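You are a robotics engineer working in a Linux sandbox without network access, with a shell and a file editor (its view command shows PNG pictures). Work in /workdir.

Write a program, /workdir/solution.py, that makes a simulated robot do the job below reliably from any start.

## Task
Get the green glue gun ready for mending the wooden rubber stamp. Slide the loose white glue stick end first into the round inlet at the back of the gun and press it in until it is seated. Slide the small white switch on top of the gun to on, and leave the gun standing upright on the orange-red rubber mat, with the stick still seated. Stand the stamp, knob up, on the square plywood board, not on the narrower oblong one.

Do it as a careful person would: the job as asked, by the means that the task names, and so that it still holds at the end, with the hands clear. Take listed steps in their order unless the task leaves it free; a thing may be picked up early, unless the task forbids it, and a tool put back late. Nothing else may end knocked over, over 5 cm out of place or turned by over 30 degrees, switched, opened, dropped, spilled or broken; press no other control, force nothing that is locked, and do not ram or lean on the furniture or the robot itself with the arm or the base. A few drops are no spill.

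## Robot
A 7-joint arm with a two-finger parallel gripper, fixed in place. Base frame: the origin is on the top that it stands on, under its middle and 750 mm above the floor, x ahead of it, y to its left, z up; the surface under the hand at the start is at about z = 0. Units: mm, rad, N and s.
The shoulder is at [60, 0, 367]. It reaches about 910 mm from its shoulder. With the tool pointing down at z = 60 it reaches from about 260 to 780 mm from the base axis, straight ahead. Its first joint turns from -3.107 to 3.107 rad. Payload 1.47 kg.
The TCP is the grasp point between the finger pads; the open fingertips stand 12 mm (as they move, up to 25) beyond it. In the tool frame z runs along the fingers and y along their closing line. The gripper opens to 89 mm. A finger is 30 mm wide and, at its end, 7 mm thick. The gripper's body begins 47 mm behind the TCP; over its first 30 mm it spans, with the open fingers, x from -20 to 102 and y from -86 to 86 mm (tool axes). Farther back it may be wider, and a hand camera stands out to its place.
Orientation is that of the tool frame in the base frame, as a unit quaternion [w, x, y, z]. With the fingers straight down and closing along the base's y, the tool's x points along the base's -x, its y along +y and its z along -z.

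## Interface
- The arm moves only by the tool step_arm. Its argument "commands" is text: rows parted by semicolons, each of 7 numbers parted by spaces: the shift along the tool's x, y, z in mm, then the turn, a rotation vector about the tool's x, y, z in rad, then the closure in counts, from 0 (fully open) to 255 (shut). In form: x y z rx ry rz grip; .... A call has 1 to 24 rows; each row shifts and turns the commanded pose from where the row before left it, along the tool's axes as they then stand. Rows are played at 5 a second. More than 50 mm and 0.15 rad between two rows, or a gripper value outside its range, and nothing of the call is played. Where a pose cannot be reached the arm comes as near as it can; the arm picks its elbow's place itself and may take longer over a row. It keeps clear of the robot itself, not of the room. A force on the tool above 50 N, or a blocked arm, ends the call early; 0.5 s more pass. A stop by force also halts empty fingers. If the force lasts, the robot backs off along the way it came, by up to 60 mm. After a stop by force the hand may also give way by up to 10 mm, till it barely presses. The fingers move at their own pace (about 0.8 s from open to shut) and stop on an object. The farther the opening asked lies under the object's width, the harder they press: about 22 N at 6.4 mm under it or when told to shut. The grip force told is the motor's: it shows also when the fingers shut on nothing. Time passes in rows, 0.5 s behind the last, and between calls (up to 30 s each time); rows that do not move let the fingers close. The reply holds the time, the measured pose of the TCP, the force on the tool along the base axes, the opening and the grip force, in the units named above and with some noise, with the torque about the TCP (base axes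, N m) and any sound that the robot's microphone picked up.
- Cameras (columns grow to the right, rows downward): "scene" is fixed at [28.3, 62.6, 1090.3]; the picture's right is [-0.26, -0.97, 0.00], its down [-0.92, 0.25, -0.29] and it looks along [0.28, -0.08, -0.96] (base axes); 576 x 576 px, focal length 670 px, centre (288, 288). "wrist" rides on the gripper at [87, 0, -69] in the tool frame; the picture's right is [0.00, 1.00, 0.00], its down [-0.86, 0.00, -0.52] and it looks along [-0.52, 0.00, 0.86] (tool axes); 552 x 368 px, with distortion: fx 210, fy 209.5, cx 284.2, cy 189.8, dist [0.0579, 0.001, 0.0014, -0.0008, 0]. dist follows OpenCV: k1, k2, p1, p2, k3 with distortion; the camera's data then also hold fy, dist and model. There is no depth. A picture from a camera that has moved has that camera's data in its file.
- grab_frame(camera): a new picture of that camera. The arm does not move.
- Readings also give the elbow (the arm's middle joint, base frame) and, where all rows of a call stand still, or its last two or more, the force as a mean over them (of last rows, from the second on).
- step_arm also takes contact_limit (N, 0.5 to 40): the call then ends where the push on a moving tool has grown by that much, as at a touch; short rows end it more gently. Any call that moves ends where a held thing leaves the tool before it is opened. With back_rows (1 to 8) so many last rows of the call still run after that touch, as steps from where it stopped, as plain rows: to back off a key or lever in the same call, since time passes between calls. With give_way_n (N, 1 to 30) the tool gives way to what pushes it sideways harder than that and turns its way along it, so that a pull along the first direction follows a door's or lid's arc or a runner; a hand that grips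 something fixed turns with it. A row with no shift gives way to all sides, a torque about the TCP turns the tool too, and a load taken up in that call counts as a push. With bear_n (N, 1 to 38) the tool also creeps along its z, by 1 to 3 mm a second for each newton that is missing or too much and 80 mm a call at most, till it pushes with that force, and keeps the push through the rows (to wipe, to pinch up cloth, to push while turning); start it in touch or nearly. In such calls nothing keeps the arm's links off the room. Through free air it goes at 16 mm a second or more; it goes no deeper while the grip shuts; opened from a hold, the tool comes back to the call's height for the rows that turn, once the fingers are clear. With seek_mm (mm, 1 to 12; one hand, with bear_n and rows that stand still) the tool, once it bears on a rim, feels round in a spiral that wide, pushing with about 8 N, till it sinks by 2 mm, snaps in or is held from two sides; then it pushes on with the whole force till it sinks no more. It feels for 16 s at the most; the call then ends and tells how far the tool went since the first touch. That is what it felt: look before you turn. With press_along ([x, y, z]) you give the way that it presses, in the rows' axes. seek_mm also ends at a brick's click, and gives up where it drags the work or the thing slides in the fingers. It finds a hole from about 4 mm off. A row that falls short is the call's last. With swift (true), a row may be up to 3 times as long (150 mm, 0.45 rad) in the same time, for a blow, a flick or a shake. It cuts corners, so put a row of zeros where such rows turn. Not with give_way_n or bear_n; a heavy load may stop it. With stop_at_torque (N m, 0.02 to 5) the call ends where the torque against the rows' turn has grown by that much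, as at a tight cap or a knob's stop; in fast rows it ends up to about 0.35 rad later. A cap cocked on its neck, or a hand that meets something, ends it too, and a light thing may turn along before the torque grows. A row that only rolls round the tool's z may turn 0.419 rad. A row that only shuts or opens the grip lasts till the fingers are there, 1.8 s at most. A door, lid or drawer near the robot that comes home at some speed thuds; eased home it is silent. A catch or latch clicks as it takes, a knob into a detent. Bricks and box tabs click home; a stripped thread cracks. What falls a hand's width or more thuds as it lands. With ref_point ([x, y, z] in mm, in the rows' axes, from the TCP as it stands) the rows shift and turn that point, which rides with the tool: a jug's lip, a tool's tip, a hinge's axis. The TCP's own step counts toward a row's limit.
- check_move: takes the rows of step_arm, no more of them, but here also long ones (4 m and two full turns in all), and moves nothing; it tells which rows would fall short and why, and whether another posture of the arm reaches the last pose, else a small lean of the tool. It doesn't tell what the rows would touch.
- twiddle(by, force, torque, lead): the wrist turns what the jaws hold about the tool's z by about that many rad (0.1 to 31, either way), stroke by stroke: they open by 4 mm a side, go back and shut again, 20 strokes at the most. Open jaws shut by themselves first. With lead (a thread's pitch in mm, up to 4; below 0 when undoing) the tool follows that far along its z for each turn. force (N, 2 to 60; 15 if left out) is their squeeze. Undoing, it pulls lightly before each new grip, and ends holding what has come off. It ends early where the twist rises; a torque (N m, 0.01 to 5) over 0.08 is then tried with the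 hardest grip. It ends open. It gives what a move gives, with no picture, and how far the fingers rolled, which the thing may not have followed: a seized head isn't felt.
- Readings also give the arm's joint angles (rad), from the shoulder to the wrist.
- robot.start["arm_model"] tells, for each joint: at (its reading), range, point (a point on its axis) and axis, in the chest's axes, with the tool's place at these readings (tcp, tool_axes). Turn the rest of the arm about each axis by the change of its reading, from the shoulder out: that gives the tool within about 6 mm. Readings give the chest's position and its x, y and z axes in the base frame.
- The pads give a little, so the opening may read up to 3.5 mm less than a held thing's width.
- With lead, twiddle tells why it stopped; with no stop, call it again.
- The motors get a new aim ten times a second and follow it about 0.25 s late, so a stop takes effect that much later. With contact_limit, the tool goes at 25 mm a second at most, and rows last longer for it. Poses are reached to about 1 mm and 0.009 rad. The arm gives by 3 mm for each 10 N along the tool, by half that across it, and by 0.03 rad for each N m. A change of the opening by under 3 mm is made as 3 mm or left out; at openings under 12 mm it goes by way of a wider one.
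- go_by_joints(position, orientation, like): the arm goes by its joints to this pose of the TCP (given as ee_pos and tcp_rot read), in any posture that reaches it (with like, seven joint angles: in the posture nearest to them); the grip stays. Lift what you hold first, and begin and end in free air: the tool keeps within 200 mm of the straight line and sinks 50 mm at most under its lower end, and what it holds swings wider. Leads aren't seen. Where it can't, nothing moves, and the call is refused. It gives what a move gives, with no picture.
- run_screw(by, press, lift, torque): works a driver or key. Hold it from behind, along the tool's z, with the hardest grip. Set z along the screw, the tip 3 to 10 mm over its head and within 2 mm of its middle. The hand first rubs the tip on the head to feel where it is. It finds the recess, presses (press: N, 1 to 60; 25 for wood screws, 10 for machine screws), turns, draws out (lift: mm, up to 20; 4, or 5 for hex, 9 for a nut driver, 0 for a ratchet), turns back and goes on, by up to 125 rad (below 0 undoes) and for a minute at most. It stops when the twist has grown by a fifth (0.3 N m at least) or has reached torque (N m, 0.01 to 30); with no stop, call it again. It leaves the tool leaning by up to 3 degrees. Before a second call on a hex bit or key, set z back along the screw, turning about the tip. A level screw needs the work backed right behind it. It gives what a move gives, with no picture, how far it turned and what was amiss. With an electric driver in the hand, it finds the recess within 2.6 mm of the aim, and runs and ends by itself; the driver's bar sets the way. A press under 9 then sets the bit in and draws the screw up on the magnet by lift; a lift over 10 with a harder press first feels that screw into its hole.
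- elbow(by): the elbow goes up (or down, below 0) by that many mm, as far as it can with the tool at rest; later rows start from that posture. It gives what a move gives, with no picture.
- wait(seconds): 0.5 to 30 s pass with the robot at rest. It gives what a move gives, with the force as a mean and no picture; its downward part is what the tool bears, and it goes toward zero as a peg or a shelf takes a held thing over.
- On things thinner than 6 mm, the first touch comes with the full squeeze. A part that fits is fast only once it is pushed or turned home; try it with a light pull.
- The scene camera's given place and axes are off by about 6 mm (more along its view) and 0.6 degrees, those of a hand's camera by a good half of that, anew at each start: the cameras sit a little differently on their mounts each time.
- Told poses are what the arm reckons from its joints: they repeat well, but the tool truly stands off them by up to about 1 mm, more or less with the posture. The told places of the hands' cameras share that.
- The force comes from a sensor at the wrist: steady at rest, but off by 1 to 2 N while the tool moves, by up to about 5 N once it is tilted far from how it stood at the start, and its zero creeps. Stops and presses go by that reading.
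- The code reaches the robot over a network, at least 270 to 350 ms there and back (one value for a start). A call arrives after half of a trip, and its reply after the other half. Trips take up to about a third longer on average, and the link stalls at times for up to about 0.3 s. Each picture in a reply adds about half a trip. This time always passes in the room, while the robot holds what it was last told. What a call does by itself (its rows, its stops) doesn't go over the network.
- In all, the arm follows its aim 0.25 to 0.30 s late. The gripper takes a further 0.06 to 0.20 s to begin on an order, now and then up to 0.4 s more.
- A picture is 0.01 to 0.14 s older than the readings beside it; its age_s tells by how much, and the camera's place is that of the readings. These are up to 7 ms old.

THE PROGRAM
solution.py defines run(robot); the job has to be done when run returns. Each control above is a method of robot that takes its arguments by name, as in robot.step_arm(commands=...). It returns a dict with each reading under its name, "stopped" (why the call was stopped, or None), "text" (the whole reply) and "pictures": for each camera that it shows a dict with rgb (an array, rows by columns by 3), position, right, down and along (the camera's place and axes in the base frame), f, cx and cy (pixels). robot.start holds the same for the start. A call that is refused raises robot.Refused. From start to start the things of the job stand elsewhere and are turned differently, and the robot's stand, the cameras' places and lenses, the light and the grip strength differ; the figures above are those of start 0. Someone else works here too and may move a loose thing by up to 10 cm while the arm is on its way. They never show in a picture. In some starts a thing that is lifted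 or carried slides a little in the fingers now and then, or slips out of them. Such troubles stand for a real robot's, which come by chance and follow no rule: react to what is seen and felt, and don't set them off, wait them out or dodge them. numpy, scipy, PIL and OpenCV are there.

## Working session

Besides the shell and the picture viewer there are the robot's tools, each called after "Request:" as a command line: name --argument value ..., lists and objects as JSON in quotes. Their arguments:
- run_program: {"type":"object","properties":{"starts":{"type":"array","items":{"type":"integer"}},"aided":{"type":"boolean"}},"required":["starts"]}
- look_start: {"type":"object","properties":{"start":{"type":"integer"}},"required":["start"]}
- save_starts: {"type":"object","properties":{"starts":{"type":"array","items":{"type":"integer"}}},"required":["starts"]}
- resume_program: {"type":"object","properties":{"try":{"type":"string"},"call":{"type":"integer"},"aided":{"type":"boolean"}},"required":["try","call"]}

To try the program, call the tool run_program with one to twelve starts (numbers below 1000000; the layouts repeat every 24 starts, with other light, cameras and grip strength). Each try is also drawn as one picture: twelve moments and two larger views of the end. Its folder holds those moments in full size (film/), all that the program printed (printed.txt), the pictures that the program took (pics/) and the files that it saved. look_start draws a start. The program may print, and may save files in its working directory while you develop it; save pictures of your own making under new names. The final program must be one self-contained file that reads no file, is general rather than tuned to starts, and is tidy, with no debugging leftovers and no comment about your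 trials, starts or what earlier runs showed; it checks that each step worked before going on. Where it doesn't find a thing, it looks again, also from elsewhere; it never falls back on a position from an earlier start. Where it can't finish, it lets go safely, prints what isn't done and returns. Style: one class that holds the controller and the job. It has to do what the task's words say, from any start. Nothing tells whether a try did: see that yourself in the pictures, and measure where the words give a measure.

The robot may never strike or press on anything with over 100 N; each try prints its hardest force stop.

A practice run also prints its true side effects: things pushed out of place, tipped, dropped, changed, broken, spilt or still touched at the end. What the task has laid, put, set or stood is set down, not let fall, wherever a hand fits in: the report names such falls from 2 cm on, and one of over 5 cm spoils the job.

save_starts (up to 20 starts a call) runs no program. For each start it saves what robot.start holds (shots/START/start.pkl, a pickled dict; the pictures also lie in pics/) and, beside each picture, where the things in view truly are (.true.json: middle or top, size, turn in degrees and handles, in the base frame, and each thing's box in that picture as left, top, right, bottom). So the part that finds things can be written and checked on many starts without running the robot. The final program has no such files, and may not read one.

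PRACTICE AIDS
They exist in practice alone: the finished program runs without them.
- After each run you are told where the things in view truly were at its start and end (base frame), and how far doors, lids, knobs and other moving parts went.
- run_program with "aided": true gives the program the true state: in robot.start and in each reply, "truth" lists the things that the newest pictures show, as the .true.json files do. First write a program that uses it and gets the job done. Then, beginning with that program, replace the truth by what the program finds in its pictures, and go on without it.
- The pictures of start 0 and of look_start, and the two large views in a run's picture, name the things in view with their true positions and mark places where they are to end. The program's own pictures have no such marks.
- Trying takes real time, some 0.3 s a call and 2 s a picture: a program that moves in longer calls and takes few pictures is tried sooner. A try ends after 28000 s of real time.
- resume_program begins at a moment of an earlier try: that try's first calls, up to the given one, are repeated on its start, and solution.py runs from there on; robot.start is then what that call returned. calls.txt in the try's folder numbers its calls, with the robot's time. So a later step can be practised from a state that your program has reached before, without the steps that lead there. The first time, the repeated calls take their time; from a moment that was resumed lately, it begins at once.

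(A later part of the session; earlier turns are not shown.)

```bash
cd /workdir && cat src/d_job.py
```

```text
CRUISE = 230.          # height of the TCP at which the empty hand clears everything on the table
FINGERTIP = 25.        # how far the nearly shut fingers reach beyond the TCP
FINGER_EDGE = 15.      # half a finger's width
STICK_TIP = 65.        # how far the held stick reaches out from the TCP, towards the camera
KNOB_Z = 62.           # where the stamp's knob is widest
SEATED = STICK_LENGTH - BORE_DEPTH
LEAST_QUALITY = {'gun': .3, 'mat': .3, 'board': .55, 'stick': .5, 'stamp': .55}
SYMMETRY = {'gun': 2 * np.pi, 'mat': np.pi, 'board': np.pi / 2, 'stick': np.pi, 'stamp': np.pi}
INLET_TRIMS = ((0, .2), (0, 1.4), (0, -.9), (0, 2.7), (0, -2), (1, .2), (-1, .2), (0, 4.2))
LIFTS = {'gun': (13, 40, 90), 'stamp': (19, 42, 90, 135)}
STEPS = ('seat the glue stick', 'switch the gun on', 'stand the gun on the mat', 'stand the stamp on the board')


class GlueGunJob:
    """Drives the arm and does the job. A step that goes wrong raises RuntimeError and is tried afresh."""

    def __init__(self, robot):
        self.robot = robot
        self.note(robot.start)
        self.aim = self.pose                  # the pose last commanded, from which rows count
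        self.grip = 0
        self.offset = np.zeros(3)             # the hand camera's shift on its mount
        self.tones = {'wrist': [], 'scene': []}
        self.places = {}                      # where each thing was last seen
        self.decoys = []                      # look-alikes, as (name, place)
        self.clutter = np.zeros(CELLS, np.float32)
        self.held = None                      # the thing in the hand, with what was read at the grasp
        self.pressed = False                  # whether the stick has just been pushed home
        self.seated_length = 0                # how far it stood out after that
        self.switch_moves = cycle((self.wipe_switch, self.push_switch))
        self.viewpoints = cycle(((-30, 25), (-30, -25), (-55, 0)))   # places over the gun to look from
        self.done = dict.fromkeys(STEPS, False)

    # Moving

    def note(self, reply):
        w, x, y, z = reply['tcp_rot']
        self.pose = np.array(reply['ee_pos'], float), Rotation.from_quat([x, y, z, w]).as_matrix()
        self.reply = reply
        return reply

    def rows(self, path, step, angle):
        """Rows that lead through a list of poses, each with the pose at which it ends."""
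        rows, (point, axes) = [], self.aim
        for goal, goal_axes in path:
            rotation = turn_between(axes, goal_axes)
            count = int(np.ceil(max(1, np.linalg.norm(goal - point) / step, np.linalg.norm(rotation) / angle)))
            shift = (goal - point) / count
            for _ in range(count):
                text = ' '.join(f'{value:.4f}' for value in [*axes.T @ shift, *rotation / count])
                point, axes = point + shift, axes @ turn(rotation / count)
                rows.append((f'{text} {self.grip}', (point, axes)))
        return rows

    def reachable(self, path):
        rows = self.rows(path[::-(len(path) // 16 + 1)][::-1], 1000, 3.)
        return not self.robot.check_move(commands='; '.join(text for text, _ in rows)).get('would fall short')

    def follow(self, path, step=45., angle=.14, touch=None, **options):
        """Move through a list of poses. With touch (N), stop at a contact and tell whether there was one."""
        rows = self.rows(path, step, angle)
        if touch:
            options['contact_limit'] = touch
        for first in range(0, len(rows), 24):
            texts, poses = zip(*rows[first:first + 24])
            self.note(self.robot.step_arm(commands='; '.join(texts), **options))
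            point, axes = poses[-1]
            rotation = turn_between(axes, self.pose[1])
            if self.reply['stopped'] or np.linalg.norm(self.pose[0] - point) > 5 or np.linalg.norm(rotation) > .05:
                self.aim = self.pose
                self.check_hold()
                if touch and self.reply['stopped']:
                    return True
                raise RuntimeError(f"the arm stopped short: {self.reply['stopped'] or 'out of reach'}")
            self.check_hold()
            if self.held:
                self.held.trail += poses
        self.aim = (point + self.pose[0]) / 2, axes @ turn(rotation / 2)
        return False

    def shift(self, vector, **options):
        return self.follow([(self.aim[0] + vector, self.aim[1])], **options)

    def settle(self, goal, tolerance=.5):
        """Work off what is left between the measured pose and a goal close by."""
        for gain in (1, .7, .6, .6, .6, .6):
            error, rotation = goal[0] - self.pose[0], turn_between(self.pose[1], goal[1])
            if np.linalg.norm(error) < tolerance and np.linalg.norm(rotation) < tolerance / 70:
                break
            self.follow([(self.aim[0] + gain * error, self.aim[1] @ turn(gain * rotation))] * 2, step=15)

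    def open_to(self, opening):
        self.grip = int(np.clip(255 * (1 - opening / 88.8), 0, 255))
        self.follow([self.aim])

    def way_to(self, goal, cruise=CRUISE):
        """Poses that lead up, round the robot and down to the goal, without winding up the wrist."""
        start, end = to_polar(self.aim, -self.reply['joint angles'][6]), to_polar(goal)
        if abs(end[3] - start[3]) > 5 and abs(end[3]) > 2.9:
            end = to_polar(goal, start[3])
        corners = [start, start.copy(), end.copy(), end]
        for corner in corners[1:3]:
            corner[2] = max(corner[2], cruise)
        path = []
        for first, second in zip(corners, corners[1:]):
            change = second - first
            count = np.ceil(max(np.hypot(change[0] * max(first[1], second[1]), np.hypot(*change[1:3])) / 44,
                                (abs(change[0] + change[3]) + np.hypot(*change[4:])) / .135, abs(change[3]) / .2))
            path += [from_polar(first + change * share) for share in np.linspace(0, 1, int(count) + 1)[1:]]
        return path or [goal]

    def travel(self, goal, cruise=CRUISE):
        if not self.reachable(self.way_to(goal, cruise)):
            azimuth, radius, _, roll = to_polar(goal)[:4]
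            self.unwind(from_polar([azimuth, np.clip(radius, 320, 480), 330, np.clip(roll, -2.7, 2.7), 0, 0]))
        self.follow(self.way_to(goal, cruise))

    def unwind(self, goal):
        """Rise, and go to a high pose by the joints, into a posture with the elbow up and room to move."""
        self.shift(max(0, 290 - self.pose[0][2]) * UP, step=30)
        x, y, z, w = Rotation.from_matrix(goal[1]).as_quat()
        azimuth, _, _, roll = to_polar(goal)[:4]
        try:
            self.note(self.robot.go_by_joints(position=goal[0].tolist(), orientation=[w, x, y, z],
                                              like=[float(azimuth), -.2, 0, 2.3, 0, 1.1, float(-roll)]))
            self.aim = self.pose
        except self.robot.Refused:
            self.follow(self.way_to(goal, 330))

    # Looking

    def look(self, camera='wrist'):
        picture = self.robot.grab_frame(camera=camera)['pictures'][camera]
        return develop(picture, self.pose[1] @ self.offset if camera == 'wrist' else 0, self.tones[camera])

    def overlook(self, azimuth, radius=350):
        return from_polar([azimuth, radius, 340, 0, 0, -.3])

    def survey(self):
        """Look over the table with both cameras, find the things that have no place and map the clutter."""
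        self.open_to(88.8)
        side = 1 if self.pose[0][1] > 0 else -1
        stations = [(1.25, 320), (.7, 400), (.3, 290), (-.1, 430), (-.55, 300), (-1.1, 370)]
        near, poses, far = [], [], []
        for index, (azimuth, radius) in enumerate(stations[::side]):
            (self.travel if index else self.unwind)(self.overlook(azimuth, radius))
            near.append(self.look())
            poses.append(self.pose)
            if index in (0, len(stations) - 1):
                far.append(self.look('scene'))
        change = np.median([camera_offset(view, pose)[1] for view, pose in zip(near, poses)], axis=0)
        self.offset = self.offset + change
        for view, pose in zip(near, poses):
            view.eye += pose[1] @ change
        for name in [name for name in LEAST_QUALITY if name not in self.places]:
            seen = [(quality * weight, place) for views, weight in ((near, 1), (far, .6)) for view in views
                    for quality, place in self.candidates(view, name) if quality > LEAST_QUALITY[name] - .15]
            if seen:
                self.places[name] = max(seen, key=lambda one: one[0] + sum(
                    quality ** 2 for quality, place in seen if apart(place, one[1]) < 35))[1]
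        self.clutter = clutter_heights(near, self.places)
        return True

    def candidates(self, view, name):
        found = find(view, name)
        if name == 'stamp' and 'board' in self.places:
            found.append(stamp_on_board(view, self.places['board']))
        return [(quality, place) for quality, place in found
                if not any(name == kind and apart(place, decoy) < 25 for kind, decoy in self.decoys)]

    def lies_on(self, support, points, margin):
        return support in self.places and margin_on(support, within(self.places[support], points)) > margin

    def on_its_support(self, view, name, quality, place):
        """Fit a thing again where it turns out to stand higher or lower than was assumed."""
        foot = at(place, [[-30 * (name == 'gun'), 0, 0]])
        supports = ('mat', 'board') if name in BODIES else ()
        height = max((top_of(flat) for flat in supports if self.lies_on(flat, foot, 0)), default=0)
        return (quality, place) if place[3] == height else refine(view, name, [*place[:3], height])

    def see(self, name, view, slack=0.):
        """Bring a thing's place up to date from a view; tells whether the view shows it."""
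        known = self.places[name]
        fits = [self.on_its_support(view, name, *refine(view, name, known))]
        if fits[0][0] < LEAST_QUALITY[name] + .25 or apart(fits[0][1], known) > 10:
            fits += [self.on_its_support(view, name, quality, place) for quality, place in self.candidates(view, name)
                     if apart(place, known) < 220]
        quality, place = max(fits, key=lambda entry: entry[0])
        if quality < LEAST_QUALITY[name] - slack:
            return False
        place[2] = known[2] + wrap(place[2] - known[2], SYMMETRY[name])
        self.places[name] = place
        return True

    def has_moved(self, name, before, shift):
        return apart(self.places[name], before) > shift or abs(self.places[name][2] - before[2]) > .2

    def locate(self, name):
        """Look at a thing from close by. Where it is not seen, look from other sides, then all over again."""
        for _ in range(2):
            if name in self.places:
                place = self.places[name]
                for roll, height, slack in ((0, CRUISE, 0), (.9, 290, .05), (-.9, 290, .1)):
                    point = at(place, [0, 0, 0]) + 45 * heading(azimuth_of(place) + roll)
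                    radius = np.clip(apart(point, ARM_AXIS), 250, 680)
                    self.travel(from_polar([azimuth_of(point), radius, height, roll, 0, 0]))
                    if self.see(name, self.look(), slack):
                        return self.places[name]
                self.decoys.append((name, self.places.pop(name)))
            self.survey()
            self.decoys = [entry for entry in self.decoys if name in self.places or entry[0] != name]
        raise RuntimeError(f'the {name} is not to be found')

    def close_in(self, name, grasp, opening, stand_off):
        """Hover over a grasp till a picture shows the thing where the hand expects it."""
        self.open_to(opening)
        self.travel(self.above(name, grasp, stand_off))
        before = self.places[name]
        if not self.see(name, self.look(), slack=.25) or self.has_moved(name, before, 12):
            raise RuntimeError(f'the {name} is no longer where it was')

    def above(self, name, grasp, height):
        point, axes = tool_at(self.places[name], grasp)
        return point - height * axes[:, 2], axes

    # Gripping and carrying

    def crowding(self, heights, pose, opening):
        return intrusion(heights, pose[0] + hand_points(opening) @ pose[1].T) + cramp(pose)

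    def first_in_reach(self, options, what):
        """The cheapest of some (cost, path, choice) whose path the arm can follow."""
        for _, path, choice in sorted(options, key=lambda option: option[0])[:14]:
            if self.reachable(path()):
                return choice
        raise RuntimeError(f'{what} is out of reach')

    def pick(self, name, grasp, widths):
        """Come down on a thing and shut the fingers; they have to end within the given widths."""
        self.follow([self.above(name, grasp, 45)])
        self.settle(self.above(name, grasp, 45), 1.)
        goal = self.above(name, grasp, 0)
        if self.follow([(goal[0] + self.aim[0] - self.pose[0], goal[1])], step=5, touch=6):
            self.shift(-40 * goal[1][:, 2])
            raise RuntimeError(f'the fingers met something on their way down to the {name}')
        self.settle(goal, .7)
        opening = self.reply['opening']
        self.open_to(0)
        width = self.reply['opening']
        if not widths[0] < width < widths[1]:
            self.open_to(opening)
            raise RuntimeError(f'the fingers have missed the {name}')
        self.held = SimpleNamespace(name=name, width=width, standing=self.pose[0][2] - self.places[name][3],
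                                    origin=self.places[name], trail=[])

    def check_hold(self):
        if self.held and self.reply['opening'] < self.held.width / 2:
            name, self.held = self.held.name, None
            self.places[name] = np.array([*self.pose[0][:2], self.places[name][2], 0])
            raise RuntimeError(f'the {name} has slipped out of the fingers')

    def plan_routes(self, name, grasp, support, spots):
        """Ways to carry a thing to one of some (cost, place in the support's frame), cheapest first."""
        heights = height_map(self.clutter, self.places, name)
        load = np.vstack([UNDERSIDES[name], grasp[0] + hand_points(30) @ grasp[1].T])
        routes = []
        for (cost, spot), lift, bulge in product(spots, LIFTS[name], range(-150, 151, 30)):
            start, goal = self.places[name], compose(self.places[support], spot)
            way = route(start, goal, lift, bulge)
            wrists = np.array([at(place, grasp[0] - 220 * grasp[1][:, 2]) for place in way[::2]])
            tight = np.clip(225 - apart(wrists.T, ARM_AXIS), 0, None).mean()
            depths = intrusion(heights, np.array([at(place, load) for place in [start, *way, goal]]))
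            cost += depths[-1] + depths.mean() + depths.max() / 2 + tight + abs(bulge) / 15 + lift / 2
            routes.append((cost, way))
        return sorted(routes, key=lambda option: option[0])

    def has_slid(self, silhouette):
        """Whether the held thing has moved in the fingers; the gun shows it by leaving its outline in the picture."""
        if abs(self.reply['opening'] - self.held.width) > 1.5:
            return True
        return silhouette is not None and self.look().colour['green'][silhouette].mean() < .86

    def carry(self, name, grasp, support, spots):
        """Carry the held thing low over the table in short, checked steps and set it down on its support."""
        silhouette = self.look().colour['green'] > .9 if name == 'gun' else None
        for _ in range(3):
            routes = self.plan_routes(name, grasp, support, spots)
            way = self.first_in_reach([(cost, lambda way=way: [tool_at(place, grasp) for place in way], way)
                                       for cost, way in routes[:4] + routes[4:120:8]], f'the way to the {support}')
            for place in in_steps(way):
                self.follow([tool_at(place, grasp)], step=10, angle=.09)
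                self.places[name] = np.array([*place[:3], 0])
                if self.has_slid(silhouette):
                    self.set_down(0)
                    raise RuntimeError(f'the {name} has slid in the fingers')
            before = self.places[support]
            if not (self.see(support, self.look(), slack=.1) and self.has_moved(support, before, 10)):
                break
        self.places[name][3] = top_of(support)
        self.set_down(top_of(support))

    def set_down(self, height):
        """Lower the held thing till it stands on a support of this height, let go and draw back."""
        rest = height + self.held.standing
        touch = 12 if self.held.name == 'stick' else 4    # enough to level a stick that has tilted
        if not self.shift((rest + 6 - self.pose[0][2]) * UP, step=4, touch=touch):
            self.shift((rest - 1.5 - self.pose[0][2]) * UP, step=1.5, touch=touch)
        self.let_go(26)
        self.shift(-70 * self.aim[1][:, 2], step=20)

    def let_go(self, room):
        width, self.held = self.held.width, None
        self.open_to(width + 8)
        self.open_to(width + room)

    # The glue stick

    def over_gun(self, x, z, y=0.):
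        return tool_at(self.places['gun'], (np.array([x, y, z]), downward(0)))

    def fetch_stick(self):
        place = self.locate('stick')
        heights = height_map(self.clutter, self.places, 'stick')
        options = []
        for flip in (0, np.pi):
            for tip in (STICK_TIP, STICK_TIP - 8, STICK_TIP + 7):
                grasp = (STICK_LENGTH / 2 - tip) * heading(flip) + (FINGERTIP + 1.5) * UP, downward(flip)
                pose = tool_at(place, grasp)
                swing = abs(to_polar(pose)[3] - to_polar(self.over_gun(-100, 0))[3])
                cost = self.crowding(heights, pose, 24) + 2 * swing + abs(tip - STICK_TIP)
                options.append((cost, lambda pose=pose: self.way_to(pose), (grasp, tip)))
        grasp, tip = self.first_in_reach(options, 'the stick')
        self.close_in('stick', grasp, 24, 85)
        self.pick('stick', grasp, (7, 13))
        return np.array([tip, 0, self.held.standing - STICK_RADIUS])

    def insert_stick(self):
        hold = self.fetch_stick()
        self.shift(25 * UP, step=8)
        view = self.look()
        fits = [stick_in_hand(view, self.pose, hold + [shift, 0, 0], (3, 1, 0)) for shift in (0, -12, 12)]
        hold = max(fits, key=lambda entry: entry[0])[1]
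        if not 50 < hold[0] < 82:
            raise RuntimeError('the stick is not held where it should be')
        self.held.girth = stick_girth(view, self.pose, hold)
        for _ in range(3):
            before = self.places['gun']
            self.travel(self.over_gun(-60, 180), 180)
            if not self.see('gun', self.look()):
                raise RuntimeError('the gun is no longer where it was')
            if not self.has_moved('gun', before, 12):
                break
        trim = next((trim for trim in INLET_TRIMS if self.enter(hold, trim)), None)
        if trim is None:
            raise RuntimeError('the stick does not enter the inlet')
        self.follow([self.at_inlet(hold, FINGER_EDGE + 6 - hold[0], trim)], step=4, touch=6)
        self.sight_gun(self.look())
        if within(self.places['gun'], self.pose[0] + self.pose[1] @ hold)[0] < INLET_X + 25:
            raise RuntimeError('the stick has not gone into the gun')
        self.let_go(14)
        del self.places['stick']
        self.shift(40 * UP, step=15)

    def at_inlet(self, hold, gap, trim):
        """The pose at which the held stick's tip is this far before the inlet, trimmed sideways and upwards."""
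        tip = np.array([INLET_X - gap, trim[0], BORE_Z + trim[1]])
        return tool_at(self.places['gun'], (tip - downward(0) @ hold, downward(0)))

    def sight_gun(self, view):
        """Fit the gun's back from close by; gives how far the gun has gone ahead."""
        before = self.places['gun']
        self.places['gun'] = refine(view, 'gun', before, (2, 2, 0, 0))[1]
        return within(before, at(self.places['gun'], [0, 0, 0]))[0]

    def line_up(self, hold, steps):
        """Measure the stick's tip and the gun's back in one picture."""
        view = self.look()
        hold[:] = stick_in_hand(view, self.pose, hold, steps)[1]
        if abs(stick_girth(view, self.pose, hold) / self.held.girth - 1) > .12:
            raise RuntimeError('the stick has tilted in the fingers')
        self.sight_gun(view)

    def enter(self, hold, trim):
        """Bring the stick's tip a little way into the inlet; a tip that misses pushes the gun along."""
        point, axes = self.at_inlet(hold, 12, trim)
        if self.pose[0][2] > point[2] + 20:
            self.follow([(np.array([*point[:2], self.aim[0][2]]), axes), (point + 35 * UP, axes)], step=25)
        if self.follow([(point, axes)], step=5, touch=5):
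            raise RuntimeError('the stick met something behind the gun')
        self.line_up(hold, (2, 1, 0))
        self.settle(self.at_inlet(hold, 4, trim), 1.)
        self.line_up(hold, (0, 1, 0))
        self.settle(self.at_inlet(hold, 3, trim))
        self.shift(9 * heading(self.places['gun'][2]), step=1.5)
        return self.sight_gun(self.look()) < 3

    def press_stick(self, length):
        """Push the stick's end with the shut fingers till the gun itself gives."""
        behind = INLET_X - FINGER_EDGE
        height = BORE_Z - droop(length) - 9 + FINGERTIP
        self.open_to(0)
        start = behind - length - droop(length) - 12
        self.travel(self.over_gun(start, height + 35), 170)
        if self.follow([self.over_gun(start, height)], step=5, touch=5):
            raise RuntimeError('the fingers met something behind the stick')
        self.settle(self.over_gun(start + 3, height), .8)
        height += droop(length) - droop(SEATED)
        self.follow([self.over_gun(behind - SEATED - 2, height)], step=3)
        self.follow([self.over_gun(behind - SEATED + 3, height)], step=1)
        self.follow([self.over_gun(behind - SEATED - 6, height)], step=3)
        self.pressed = True

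    # The switch

    def wipe_switch(self, travel):
        """Slide the switch under a light pressure, which also keeps the gun from sliding along."""
        start, height = SWITCH_X + travel, SWITCH_Z + FINGERTIP
        self.open_to(0)
        self.travel(self.over_gun(start, height + 8), 170)
        self.settle(self.over_gun(start, height + 4), .8)
        if not self.shift(-10 * UP, step=1, touch=3):
            raise RuntimeError('the fingers have missed the switch')
        self.follow([self.aim] * 5, bear_n=5)
        self.shift((SWITCH_STROKE - travel + 4) * heading(self.places['gun'][2]), step=1, bear_n=5)
        self.shift(8 * UP, step=2)

    def push_switch(self, travel):
        """Push the switch from behind with the edge of the shut fingers."""
        start, height = SWITCH_X + travel - FINGER_EDGE - 11.5, SWITCH_Z - 7 + FINGERTIP
        self.open_to(0)
        self.travel(self.over_gun(start, height + 15), 170)
        if self.follow([self.over_gun(start, height)], step=3, touch=4):
            raise RuntimeError('the fingers met something behind the switch')
        self.settle(self.over_gun(start, height), .6)
        ahead = heading(self.places['gun'][2])
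        self.shift((SWITCH_STROKE - travel + 9) * ahead, step=1.5)
        self.shift(4 * UP - 4 * ahead, step=3)

    # The gun

    def inspect_gun(self):
        """Look at the gun from above; gives how far the stick stands out and how far the switch is slid."""
        for _ in range(3):
            if 'gun' not in self.places:
                self.locate('gun')
            x, y = next(self.viewpoints)
            self.travel(self.over_gun(x, CRUISE, y))
            self.open_to(88.8)
            before, view = self.places['gun'], self.look()
            if not self.see('gun', view):
                self.locate('gun')
            elif not self.has_moved('gun', before, 15):
                travel = switch_travel(view, self.places['gun'])
                if travel is not None:
                    return stick_in_gun(view, self.places['gun']), travel
        raise RuntimeError('the gun cannot be made out')

    def move_gun(self):
        gun = self.places['gun']
        azimuth = azimuth_of(gun)
        views = []
        for side in (.25, -.35):
            self.travel(self.overlook(azimuth + side, np.clip(apart(gun, ARM_AXIS), 320, 480)))
            views.append(self.look())
        anchor, winding = trace_cord(views, gun)
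        mat = self.locate('mat')
        spots = spots_on_mat(gun, mat, anchor, winding, height_map(self.clutter, self.places, 'gun'))
        options = []
        for flip in (0, np.pi):
            grasp = np.array([-43., 0, 87]), downward(flip)
            roll = to_polar(tool_at(gun, grasp))[3]
            for cost, way in self.plan_routes('gun', grasp, 'mat', spots)[:40:4]:
                end = roll + way[-1][2] - gun[2] - azimuth_of(way[-1]) + azimuth
                cost += 100 * max(0, abs(end) - 2.8, abs(roll) - 2.8)
                options.append((cost, lambda grasp=grasp, way=way: self.way_to(tool_at(gun, grasp)) + [
                    tool_at(place, grasp) for place in way], grasp))
        grasp = self.first_in_reach(options, 'the way to the mat')
        self.close_in('gun', grasp, 62, 125)
        self.pick('gun', grasp, (26.5, 32.5))
        self.carry('gun', grasp, 'mat', spots)

    def prepare_gun(self):
        """Do whichever of the gun's steps is next; tells whether all of them hold."""
        length, travel = self.inspect_gun()
        if self.pressed and length is not None:
            self.seated_length, self.pressed = min(length, SEATED + 1), False
        seated = length is not None and length < self.seated_length + 1.3
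        on = travel > SWITCH_STROKE - 1.5
        placed = self.lies_on('mat', at(self.places['gun'], FEET['gun']), 3)
        self.done.update(zip(STEPS, (seated, on, placed)))
        if length is None:
            self.seated_length = 0
            self.insert_stick()
        elif not seated:
            self.press_stick(length)
        elif not on:
            next(self.switch_moves)(travel)
        elif not placed:
            self.move_gun()
        return seated and on and placed

    # The stamp

    def stand_stamp(self):
        """Carry the stamp to the board unless it stands there; tells whether it does."""
        board = self.locate('board')
        stamp = self.locate('stamp')
        self.done[STEPS[3]] = self.lies_on('board', at(stamp, FEET['stamp']), 1)
        if self.done[STEPS[3]]:
            return True
        heights = height_map(self.clutter, self.places, 'stamp')
        azimuth = azimuth_of(stamp)
        swing = azimuth_of(board) - azimuth
        spots = [(3 * abs(extra), (0, 0, stamp[2] + swing + extra - board[2], top_of('board')))
                 for extra in (0, .7, -.7, 1.4, -1.4)]
        goals = [(cost, compose(board, spot)) for cost, spot in spots]
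        options = []
        for roll in (0, .6, -.6, 1.2, -1.2, 1.8, -1.8, 2.4, -2.4):
            for lean in (0, .2, .4, .55):
                axes = turn((azimuth - stamp[2]) * UP) @ downward(roll, (0, lean, 0))
                grasp = KNOB_Z * UP - (FINGERTIP - 8) * axes[:, 2], axes
                first = tool_at(stamp, grasp)
                cost, goal = min(((cost + self.crowding(heights, tool_at(goal, grasp), 52), goal)
                                  for cost, goal in goals), key=lambda entry: entry[0])
                cost += self.crowding(heights, first, 52) + 3 * abs(roll) + 20 * lean
                way = [tool_at(place, grasp) for place in route(stamp, goal, LIFTS['stamp'][0], 0)]
                options.append((cost, lambda first=first, way=way: self.way_to(first) + way, grasp))
        grasp = self.first_in_reach(options, 'the stamp')
        self.close_in('stamp', grasp, 54, 85)
        self.pick('stamp', grasp, (21, 31))
        self.carry('stamp', grasp, 'board', spots)
        return False

    # The whole job

    def recover(self):
        """Take whatever is in the hand back the way it came, set it down, and lift the hand clear."""
        if self.held:
            lowest = self.held.standing + (60 if self.held.name == 'stick' else 12)
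            way_back = [pose for pose in self.held.trail[::-1] if pose[0][2] > lowest]
            self.places[self.held.name] = self.held.origin
            with suppress(RuntimeError, self.robot.Refused):
                self.follow([self.aim] + way_back, step=25)
        if self.held:
            with suppress(RuntimeError, self.robot.Refused):
                self.set_down(self.held.origin[3])
        with suppress(RuntimeError, self.robot.Refused):
            self.unwind(self.overlook(to_polar(self.pose)[0]))

    def attempt(self, step, tries):
        """Repeat a step till it tells that all is well."""
        for _ in range(tries):
            try:
                if step():
                    return True
            except (RuntimeError, self.robot.Refused) as trouble:
                print(f'Setback: {trouble}.')
                self.recover()
        return False

    def run(self):
        self.attempt(self.survey, 3)
        gun_ready = self.attempt(self.prepare_gun, 20)
        self.attempt(self.stand_stamp, 10)
        if gun_ready:
            self.attempt(self.prepare_gun, 5)
        self.recover()
        undone = [step for step in STEPS if not self.done[step]]
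        print(f"Not done: {', '.join(undone)}." if undone else 'The job is done.')


def run(robot):
    GlueGunJob(robot).run()
```

```bash
cd /workdir && cat src/a_geometry.py src/b_vision.py
```

```text
"""Load and switch on a glue gun, stand it on its mat, and stand a stamp on the square board.

Lengths are in mm and angles in rad. A thing's place is (x, y, heading, height of its support);
a pose of the tool is a pair (point, axes) in the base frame.
"""
from contextlib import suppress
from itertools import cycle, product
from types import SimpleNamespace

import cv2
import numpy as np
from scipy.optimize import minimize
from scipy.spatial.transform import Rotation

UP = np.array([0., 0., 1.])
ARM_AXIS = np.array([60., 0., 0.])


def wrap(angle, period=2 * np.pi):
    return (angle + period / 2) % period - period / 2


def heading(angle):
    return np.array([np.cos(angle), np.sin(angle), 0.])


def bearing(vector):
    return np.arctan2(vector[1], vector[0])


def azimuth_of(point):
    return bearing(point[:2] - ARM_AXIS[:2])


def turn(vector):
    return Rotation.from_rotvec(vector).as_matrix()


def turn_between(first, second):
    return Rotation.from_matrix(first.T @ second).as_rotvec()


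def downward(angle, lean=(0, 0, 0)):
    """Axes of a tool that points down, with its camera towards this heading."""
    return turn(lean) @ turn(angle * UP) @ np.diag([1., -1., -1.])


def at(place, points):
    """Points given in a thing's own frame, in the base frame."""
    cos, sin = np.cos(place[2]), np.sin(place[2])
    return np.asarray(points, float) @ [[cos, sin, 0], [-sin, cos, 0], [0, 0, 1]] + [place[0], place[1], place[3]]


def within(place, points):
    """Points given in the base frame, in a thing's own frame."""
    return (points - at(place, [0, 0, 0])) @ turn(place[2] * UP)


def compose(place, local):
    """A place given in a thing's own frame, in the base frame."""
    return np.array([*at(place, [*local[:2], 0])[:2], place[2] + local[2], place[3] + local[3]])


def apart(first, second):
    return np.hypot(first[0] - second[0], first[1] - second[1])


def box(xs, ys, zs):
    return np.array([[x, y, z] for x in xs for y in ys for z in zs], float)


def lathe(profile, upright=False, height=0.):
    """Points of a turned part from (position along its axis, radius) pairs."""
    angles = np.linspace(0, 2 * np.pi, 24, endpoint=False)
    points = np.array([[s, r * np.cos(a), r * np.sin(a)] for s, r in profile for a in angles])
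    return (points[:, ::-1] if upright else points) + height * UP


def slab(outline, half_width):
    return np.array([[x, y, z] for x, z in outline for y in (-half_width, half_width)], float)


# The things, each as convex parts in its own frame. The gun's x points to its nozzle.
STICK_LENGTH, STICK_RADIUS = 100., 5.5
INLET_X, BORE_DEPTH, BORE_Z = -75., 56., 95.
SWITCH_X, SWITCH_Z, SWITCH_STROKE = -54.4, 121., 9.
SHAPES = {
    'stick': [lathe([(-50, STICK_RADIUS), (50, STICK_RADIUS)], height=STICK_RADIUS)],
    'gun': [lathe([(INLET_X, 12.4), (-63, 16), (0, 16.8), (25, 17), (49, 14.6), (60.5, 9)], height=BORE_Z),
            slab([(-71, 80), (-68, 55), (-38, 53), (30, 78)], 12),
            slab([(-68, 55), (-76, 8), (-46, 8), (-40, 55)], 12)],
    'stamp': [box((-32, 32), (-15, 15), (17, 20)), lathe([(45, 7), (60, 14), (68, 14), (76, 7)], upright=True)],
    'stamp top': [box((-32, -14), (-15, 15), [20]), box((14, 32), (-15, 15), [20]),
                  lathe([(71, 11), (76, 7)], upright=True)],
    'board': [box((-47.5, 47.5), (-47.5, 47.5), [5])],
    'mat': [box((-125, 125), (-65, 65), [6])],
}
OPEN_FINGER = [box((-15, 15), (45, 51), (-45, 10.3)), box((-15, 15), (45, 53), (-45, -4.7))]
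COLOURS = {'stick': 'white', 'gun': 'green', 'stamp': 'pale', 'stamp top': 'raised', 'board': 'wood', 'mat': 'red'}


def top_of(support):
    return SHAPES[support][0][0, 2]


def ramp(values, middle, width):
    return np.clip((values - middle) / width + .5, 0, 1)


def develop(picture, offset, tones):
    """A view: the picture freed of distortion, as maps of how well each pixel fits each colour.

    Colours are judged against the table top, whose tone for this camera gathers in the list tones.
    """
    lens = np.array([[picture['f'], 0, picture['cx']], [0, picture.get('fy', picture['f']), picture['cy']], [0, 0, 1]])
    axes = np.array([picture['right'], picture['down'], picture['along']], float)
    view = SimpleNamespace(eye=np.asarray(picture['position'], float) + offset, matrix=lens @ axes)
    image = cv2.GaussianBlur(picture['rgb'].astype(np.float32), (0, 0), .6)
    image = np.dstack([image, np.ones_like(image[..., 0])])
    if 'dist' in picture:
        image = cv2.undistort(image, lens, np.asarray(picture['dist'], float))
    view.inside = image[..., 3] > .99
    logs = np.log(image[..., :3] + 4)
    red, yellow, light = logs[..., 0] - logs[..., 1], logs[..., 1] - logs[..., 2], logs[..., 1]

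    top = box(np.arange(200, 500, 4.), np.arange(-200, 300, 4.), [0])
    top = np.array([sample(view, layer, top) for layer in (red, yellow)])
    top = top[:, (top[0] > .25) & (top[1] > .4)]
    if top.shape[1] > 1000:
        tones.append(np.median(top, axis=1))
    tone = np.median(tones, axis=0) if tones else (.43, .65)
    red, yellow = red - np.float32(tone[0]), yellow - np.float32(tone[1])
    table = view.inside & (abs(red) < .07) & (abs(yellow) < .2)
    light = light - np.median(light[table if table.sum() > 1000 else view.inside])

    grey, green = -(red + yellow / 2), yellow / 2 - red
    pale = ramp(grey, .24, .16) * ramp(-green, -.33, .1) * ramp(light, .2, .3)
    around = cv2.GaussianBlur(light * pale, (0, 0), 6) / (cv2.GaussianBlur(pale, (0, 0), 6) + 1e-3)
    view.colour = {
        'pale': pale,
        'raised': pale * ramp(light - around, .04, .14),
        'white': cv2.dilate(ramp(grey, .55, .1) * ramp(-yellow, .38, .1), np.ones((3, 3))) * ramp(light, .6, .5),
        'plain': ramp(grey, .45, .2) * ramp(-yellow, .28, .2) * ramp(light, -.05, .3),
        'bright': ramp(light, .65, .2),
        'wood': pale * ramp(-grey, -.63, .08),
        'green': ramp(green, .24, .3) * ramp(-red, .28, .3),
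        'red': ramp(-green, .24, .2) * ramp(light, -.3, .3),
        'dark': ramp(grey, .33, .3) * ramp(-light, -.1, .3) * ramp(-green, -.3, .1),
    }
    view.colour['not green'] = 1 - view.colour['green']
    return view


def project(view, points):
    pixels = (points - view.eye) @ view.matrix.T
    return pixels[..., :2] / np.maximum(pixels[..., 2:], 1)


def unproject(view, pixels, height):
    rays = np.column_stack([pixels, np.ones(len(pixels))]) @ np.linalg.inv(view.matrix).T
    return view.eye + rays * (height - view.eye[2]) / np.minimum(rays[:, 2:], -.05)


def sample(view, layer, points):
    """A map's values where these points appear, NaN for those outside the picture."""
    columns, rows = np.moveaxis(np.rint(project(view, points)).astype(int), -1, 0)
    index = np.clip(rows, 0, layer.shape[0] - 1), np.clip(columns, 0, layer.shape[1] - 1)
    return np.where((rows == index[0]) & (columns == index[1]) & view.inside[index], layer[index], np.nan)


def window(view, colour, parts, margin, size, hidden):
    """A rescaled cut-out round these parts, in which outlines are compared with a colour."""
    pixels = project(view, np.vstack(parts))
    centre = np.vstack(parts).mean(axis=0)
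    per_mm = np.linalg.norm(view.matrix[0] - view.matrix[2] * (view.matrix[0] @ view.matrix[2])) / max(
        (centre - view.eye) @ view.matrix[2], 30)
    low = np.maximum(pixels.min(axis=0), -150) - margin * per_mm - 4
    high = np.minimum(pixels.max(axis=0), 700) + margin * per_mm + 4
    zoom = size / max(*(high - low), 8)
    shape = tuple(np.maximum((high - low) * zoom, 8).astype(int))
    warp = np.column_stack([np.eye(2) * zoom, -low * zoom])
    match = cv2.warpAffine(view.colour[colour], warp, shape)
    seen = cv2.warpAffine(view.inside.astype(np.float32), warp, shape)
    for name in hidden:
        seen *= 1 - cv2.warpAffine(view.colour[name], warp, shape) * (1 - match)
    reach = (4 * per_mm + 1.5) * zoom
    around = cv2.GaussianBlur(match * seen, (0, 0), reach) / (cv2.GaussianBlur(seen, (0, 0), reach) + 1e-3)

    def draw(parts):
        mask = np.zeros(match.shape, np.uint8)
        for part in parts:
            corners = np.clip((project(view, part) - low) * zoom, -1e4, 1e4)
            cv2.fillConvexPoly(mask, cv2.convexHull(np.int32(corners * 16)), 1, cv2.LINE_8, 4)
        return mask

    return SimpleNamespace(draw=draw, low=low, zoom=zoom, reach=reach, vote=(2 * match - 1) * seen,
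                           gain=(match - .25 - around / 2) * seen)


def fit(view, colour, model, start, steps, hidden=('dark',)):
    """Adjust a model's parameters till its outline covers the colour; gives (quality, parameters).

    Parameters with a step of 0 stay fixed. The quality is 1 for an outline that is filled, free and fully in view.
    """
    start, steps = np.asarray(start, float), np.diag(steps)[np.nonzero(steps)]
    cut = window(view, colour, model(start), 14, 330, hidden)

    def loss(change):
        mask = cut.draw(model(start + change @ steps))
        return -cv2.mean(cut.gain, mask)[0] * cv2.countNonZero(mask) + change @ change

    best = np.zeros(len(steps))
    for spread in (1., -.4):
        simplex = np.vstack([best, best + spread * np.eye(len(steps))])
        best = minimize(loss, best, method='Nelder-Mead',
                        options={'initial_simplex': simplex, 'xatol': .02, 'fatol': 5., 'maxfev': 150}).x
    mask = cut.draw(model(start + best @ steps))
    depth = cv2.distanceTransform(mask, cv2.DIST_L2, 3) - cv2.distanceTransform(1 - mask, cv2.DIST_L2, 3)
    slack = .7 * cut.zoom + .008 * mask.sum() ** .5
    band = (abs(depth) > slack) & (abs(depth) < 2 * slack + .035 * mask.sum() ** .5)
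    rim, ring = (np.uint8(band & (mask == side)) for side in (1, 0))
    quality = min(cv2.mean(cut.vote, rim)[0], cv2.mean(cut.vote, mask)[0] + .2, -cv2.mean(cut.vote, ring)[0])
    return quality, start + best @ steps


def model_of(name):
    return lambda place: [at(place, part) for part in SHAPES[name]]


def refine(view, name, place, steps=(3, 3, .06, 0)):
    hidden = {'gun': ('dark', 'white'), 'mat': ('dark', 'white', 'green')}.get(name, ('dark',))
    return fit(view, COLOURS[name], model_of(name), place, steps, hidden)


def nozzle_first(view, place):
    """Of the two ways that a gun's barrel may point, the one with the switch behind and the collar ahead."""
    def marks(place):
        spots = (('white', box(range(-70, -35, 3), (-3, 0, 3), [119])), ('red', box(range(55, 78, 2), (-5, 0, 5), [98])))
        return sum(np.nansum(sample(view, view.colour[colour], at(place, points))) for colour, points in spots)
    return max(place, np.array([*at(place, [-17, 0, 0])[:2], place[2] + np.pi, place[3]]), key=marks)


def search(view, name, centre, support, margin):
    """The best fit of a thing, turned any way, within a margin round a point, as (quality, place)."""
    model, height = model_of(name), support + np.vstack(SHAPES[name])[:, 2].mean()
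    cut = window(view, COLOURS[name], model([*centre, 0, support]) + model([*centre, np.pi / 2, support]),
                 margin, 130, ('dark',))
    anchor = (project(view, np.array([*centre, height])) - cut.low) * cut.zoom
    guesses = [(-np.inf, [*centre, 0, support])]
    for angle in np.arange(0, np.pi, np.pi / 18):
        mask = np.float32(cut.draw(model([*centre, angle, support])))
        left, top, width, depth = cv2.boundingRect(np.uint8(mask))
        if width:
            scores = cv2.matchTemplate(cut.gain, mask[top:top + depth, left:left + width], cv2.TM_CCORR)
            _, score, _, corner = cv2.minMaxLoc(scores)
            pixel = (anchor + corner - (left, top)) / cut.zoom + cut.low
            guesses.append((score, [*unproject(view, [pixel], height)[0, :2], angle, support]))
    place = np.array(max(guesses)[1])
    return refine(view, name, nozzle_first(view, place) if name == 'gun' else place)


def find(view, name):
    """Every place where the view shows something like this thing, as (quality, place)."""
    points = np.vstack(SHAPES[name])
    length, height = np.linalg.norm(np.ptp(points, axis=0)), points[:, 2].mean()
    mask = np.uint8((view.colour[COLOURS[name]] > .5) & view.inside)
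    mask = cv2.morphologyEx(mask, cv2.MORPH_OPEN, np.ones((2, 2) if name == 'stick' else (3, 3)))
    found = []
    for contour in cv2.findContours(mask, cv2.RETR_EXTERNAL, cv2.CHAIN_APPROX_NONE)[0]:
        if cv2.contourArea(contour) >= 40:
            centre, sides, _ = cv2.minAreaRect(np.float32(unproject(view, contour[:, 0], height)[:, :2]))
            if .4 * length < max(sides) < 2.2 * length and 90 < apart(centre, ARM_AXIS) < 720:
                found.append(search(view, name, centre, 0, max(sides) / 2))
    return found


def stamp_on_board(view, board):
    """The stamp has the board's colour, so on the board it is told by its lit top, which never fits as neatly."""
    quality, place = search(view, 'stamp top', board[:2], top_of('board'), 30)
    return quality + .35, place


def camera_offset(view, pose):
    """How far the hand camera sits from its told place, in tool axes, as the open fingers show it."""
    pads = SimpleNamespace(**vars(view))
    pads.inside = view.inside.copy()
    pads.inside[int(project(view, pose[0] + pose[1] @ [0, 0, -6])[1]):] = False

    def fingers(shift):
        return [pose[0] + (part * (1, side, 1) - shift) @ pose[1].T for part in OPEN_FINGER for side in (-1, 1)]
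    return fit(pads, 'dark', fingers, np.zeros(3), (2, 2, 2), hidden=())


def droop(length):
    """How far the end of a stick that stands out of the inlet by this length hangs below the bore's axis."""
    return .6 + 2.1 * length / max(STICK_LENGTH - length, 15) * np.clip((length - 48) / 4, 0, 1)


def stick_in_gun(view, gun):
    """How far the stick stands out of the gun's inlet; None where the inlet is empty."""
    def tail(length):
        points = lathe([(INLET_X - length[0], STICK_RADIUS), (INLET_X, STICK_RADIUS)], height=BORE_Z)
        points[:len(points) // 2, 2] -= droop(length[0])
        return [at(gun, points)]

    lengths = np.arange(14, 100, 2.)
    line = at(gun, [[INLET_X - length, 0, BORE_Z - droop(length)] for length in lengths])
    white = np.nan_to_num(sample(view, view.colour['white'], line)) > .4
    if white[:12].mean() < .75:
        return None
    return fit(view, 'white', tail, [lengths[np.argmax(np.cumsum(white - .5))] - 3], [2], ('dark', 'green'))[1][0]


def switch_travel(view, gun):
    """How far the gun's switch, a gap in the green of its barrel, stands from off; None where it is not seen."""
    def switch(travel):
        return [at(gun, box(SWITCH_X + travel[0] + np.array([-6, 6]), travel[1] + np.array([-5, 5]), (113, 120.5)))]

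    quality, travel = fit(view, 'not green', switch, [SWITCH_STROKE / 2, 0], [3, 1], hidden=())
    return travel[0] if quality > .1 and -3 < travel[0] < SWITCH_STROKE + 3 else None


def stick_in_hand(view, pose, hold, steps):
    """Fit the held stick, given by hold: its tip in the tool's frame."""
    def stick(tip):
        return [pose[0] + (lathe([(-STICK_LENGTH, STICK_RADIUS), (0, STICK_RADIUS)]) + tip) @ pose[1].T]

    front = SimpleNamespace(**vars(view))
    front.inside = view.inside.copy()
    front.inside[int(project(view, pose[0] + pose[1] @ [24, 0, 21])[1]):] = False
    return fit(front, 'plain', stick, hold, steps, hidden=()) if front.inside.any() else (0, hold)


def stick_girth(view, pose, hold):
    """How wide the held stick looks near its tip, in pixels; this changes when it tilts in the fingers."""
    (column, top), (_, bottom) = project(view, pose[0] + (hold - [[7, 0, 0], [20, 0, 0]]) @ pose[1].T).astype(int)
    return np.median(view.colour['plain'][top:bottom, column - 17:column + 18].sum(axis=1))


def trace_cord(views, gun):
    """Follow the gun's cord; gives a point far along it and the angle it winds round the gun's foot."""
    lines = []
    for view in views:
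        dark = view.colour['dark']
        covered = cv2.dilate(np.maximum(view.colour['green'], cv2.erode(dark, np.ones((7, 7)))), np.ones((9, 9)))
        lines.append(np.where(covered > .5, np.nan, cv2.dilate(dark, np.ones((3, 3)))))
    foot = at(gun, [-59, 0, 0])
    beam = np.array([[*at(gun, [-90, 0, 0])[:2], gun[2] + np.pi, 0, 0]])   # x, y, direction, winding, score
    best = beam[0]
    for _ in range(70):
        bends = np.tile([-.4, -.2, 0, .2, .4], len(beam))
        beam = np.repeat(beam, 5, axis=0)
        before = bearing((beam[:, :2] - foot[:2]).T)
        beam[:, 2] += bends
        beam[:, :2] += 6 * np.column_stack([np.cos(beam[:, 2]), np.sin(beam[:, 2])])
        beam[:, 3] += wrap(bearing((beam[:, :2] - foot[:2]).T) - before)
        points = np.column_stack([beam[:, :2], np.full(len(beam), 3)])
        dark = np.fmax.reduce([sample(view, line, points) for view, line in zip(views, lines)])
        beam[:, 4] += np.where(np.isnan(dark), -.15, np.minimum(8 * dark - 3, 1)) - abs(bends) / 2
        beam[:, 4] -= 3 * (abs(within(gun, points)[:, :2] - (-59, 0)) < (27, 19)).all(axis=1)
        beam[:, 4] -= 5 * (abs(beam[:, 2] - gun[2] - np.pi) > 4.4)
        beam = beam[np.argsort(-beam[:, 4])]
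        beam = beam[np.sort(np.unique(np.rint(beam[:, :3] / (3, 3, .2)), axis=0, return_index=True)[1])][:300]
        best = max(best, beam[0].copy(), key=lambda state: state[4])
        beam = beam[beam[:, 4] > best[4] - 10]
        if not len(beam):
            break
    return np.array([*best[:2], 0]) + 100 * heading(gun[2] + np.pi + best[3]), best[3]
```

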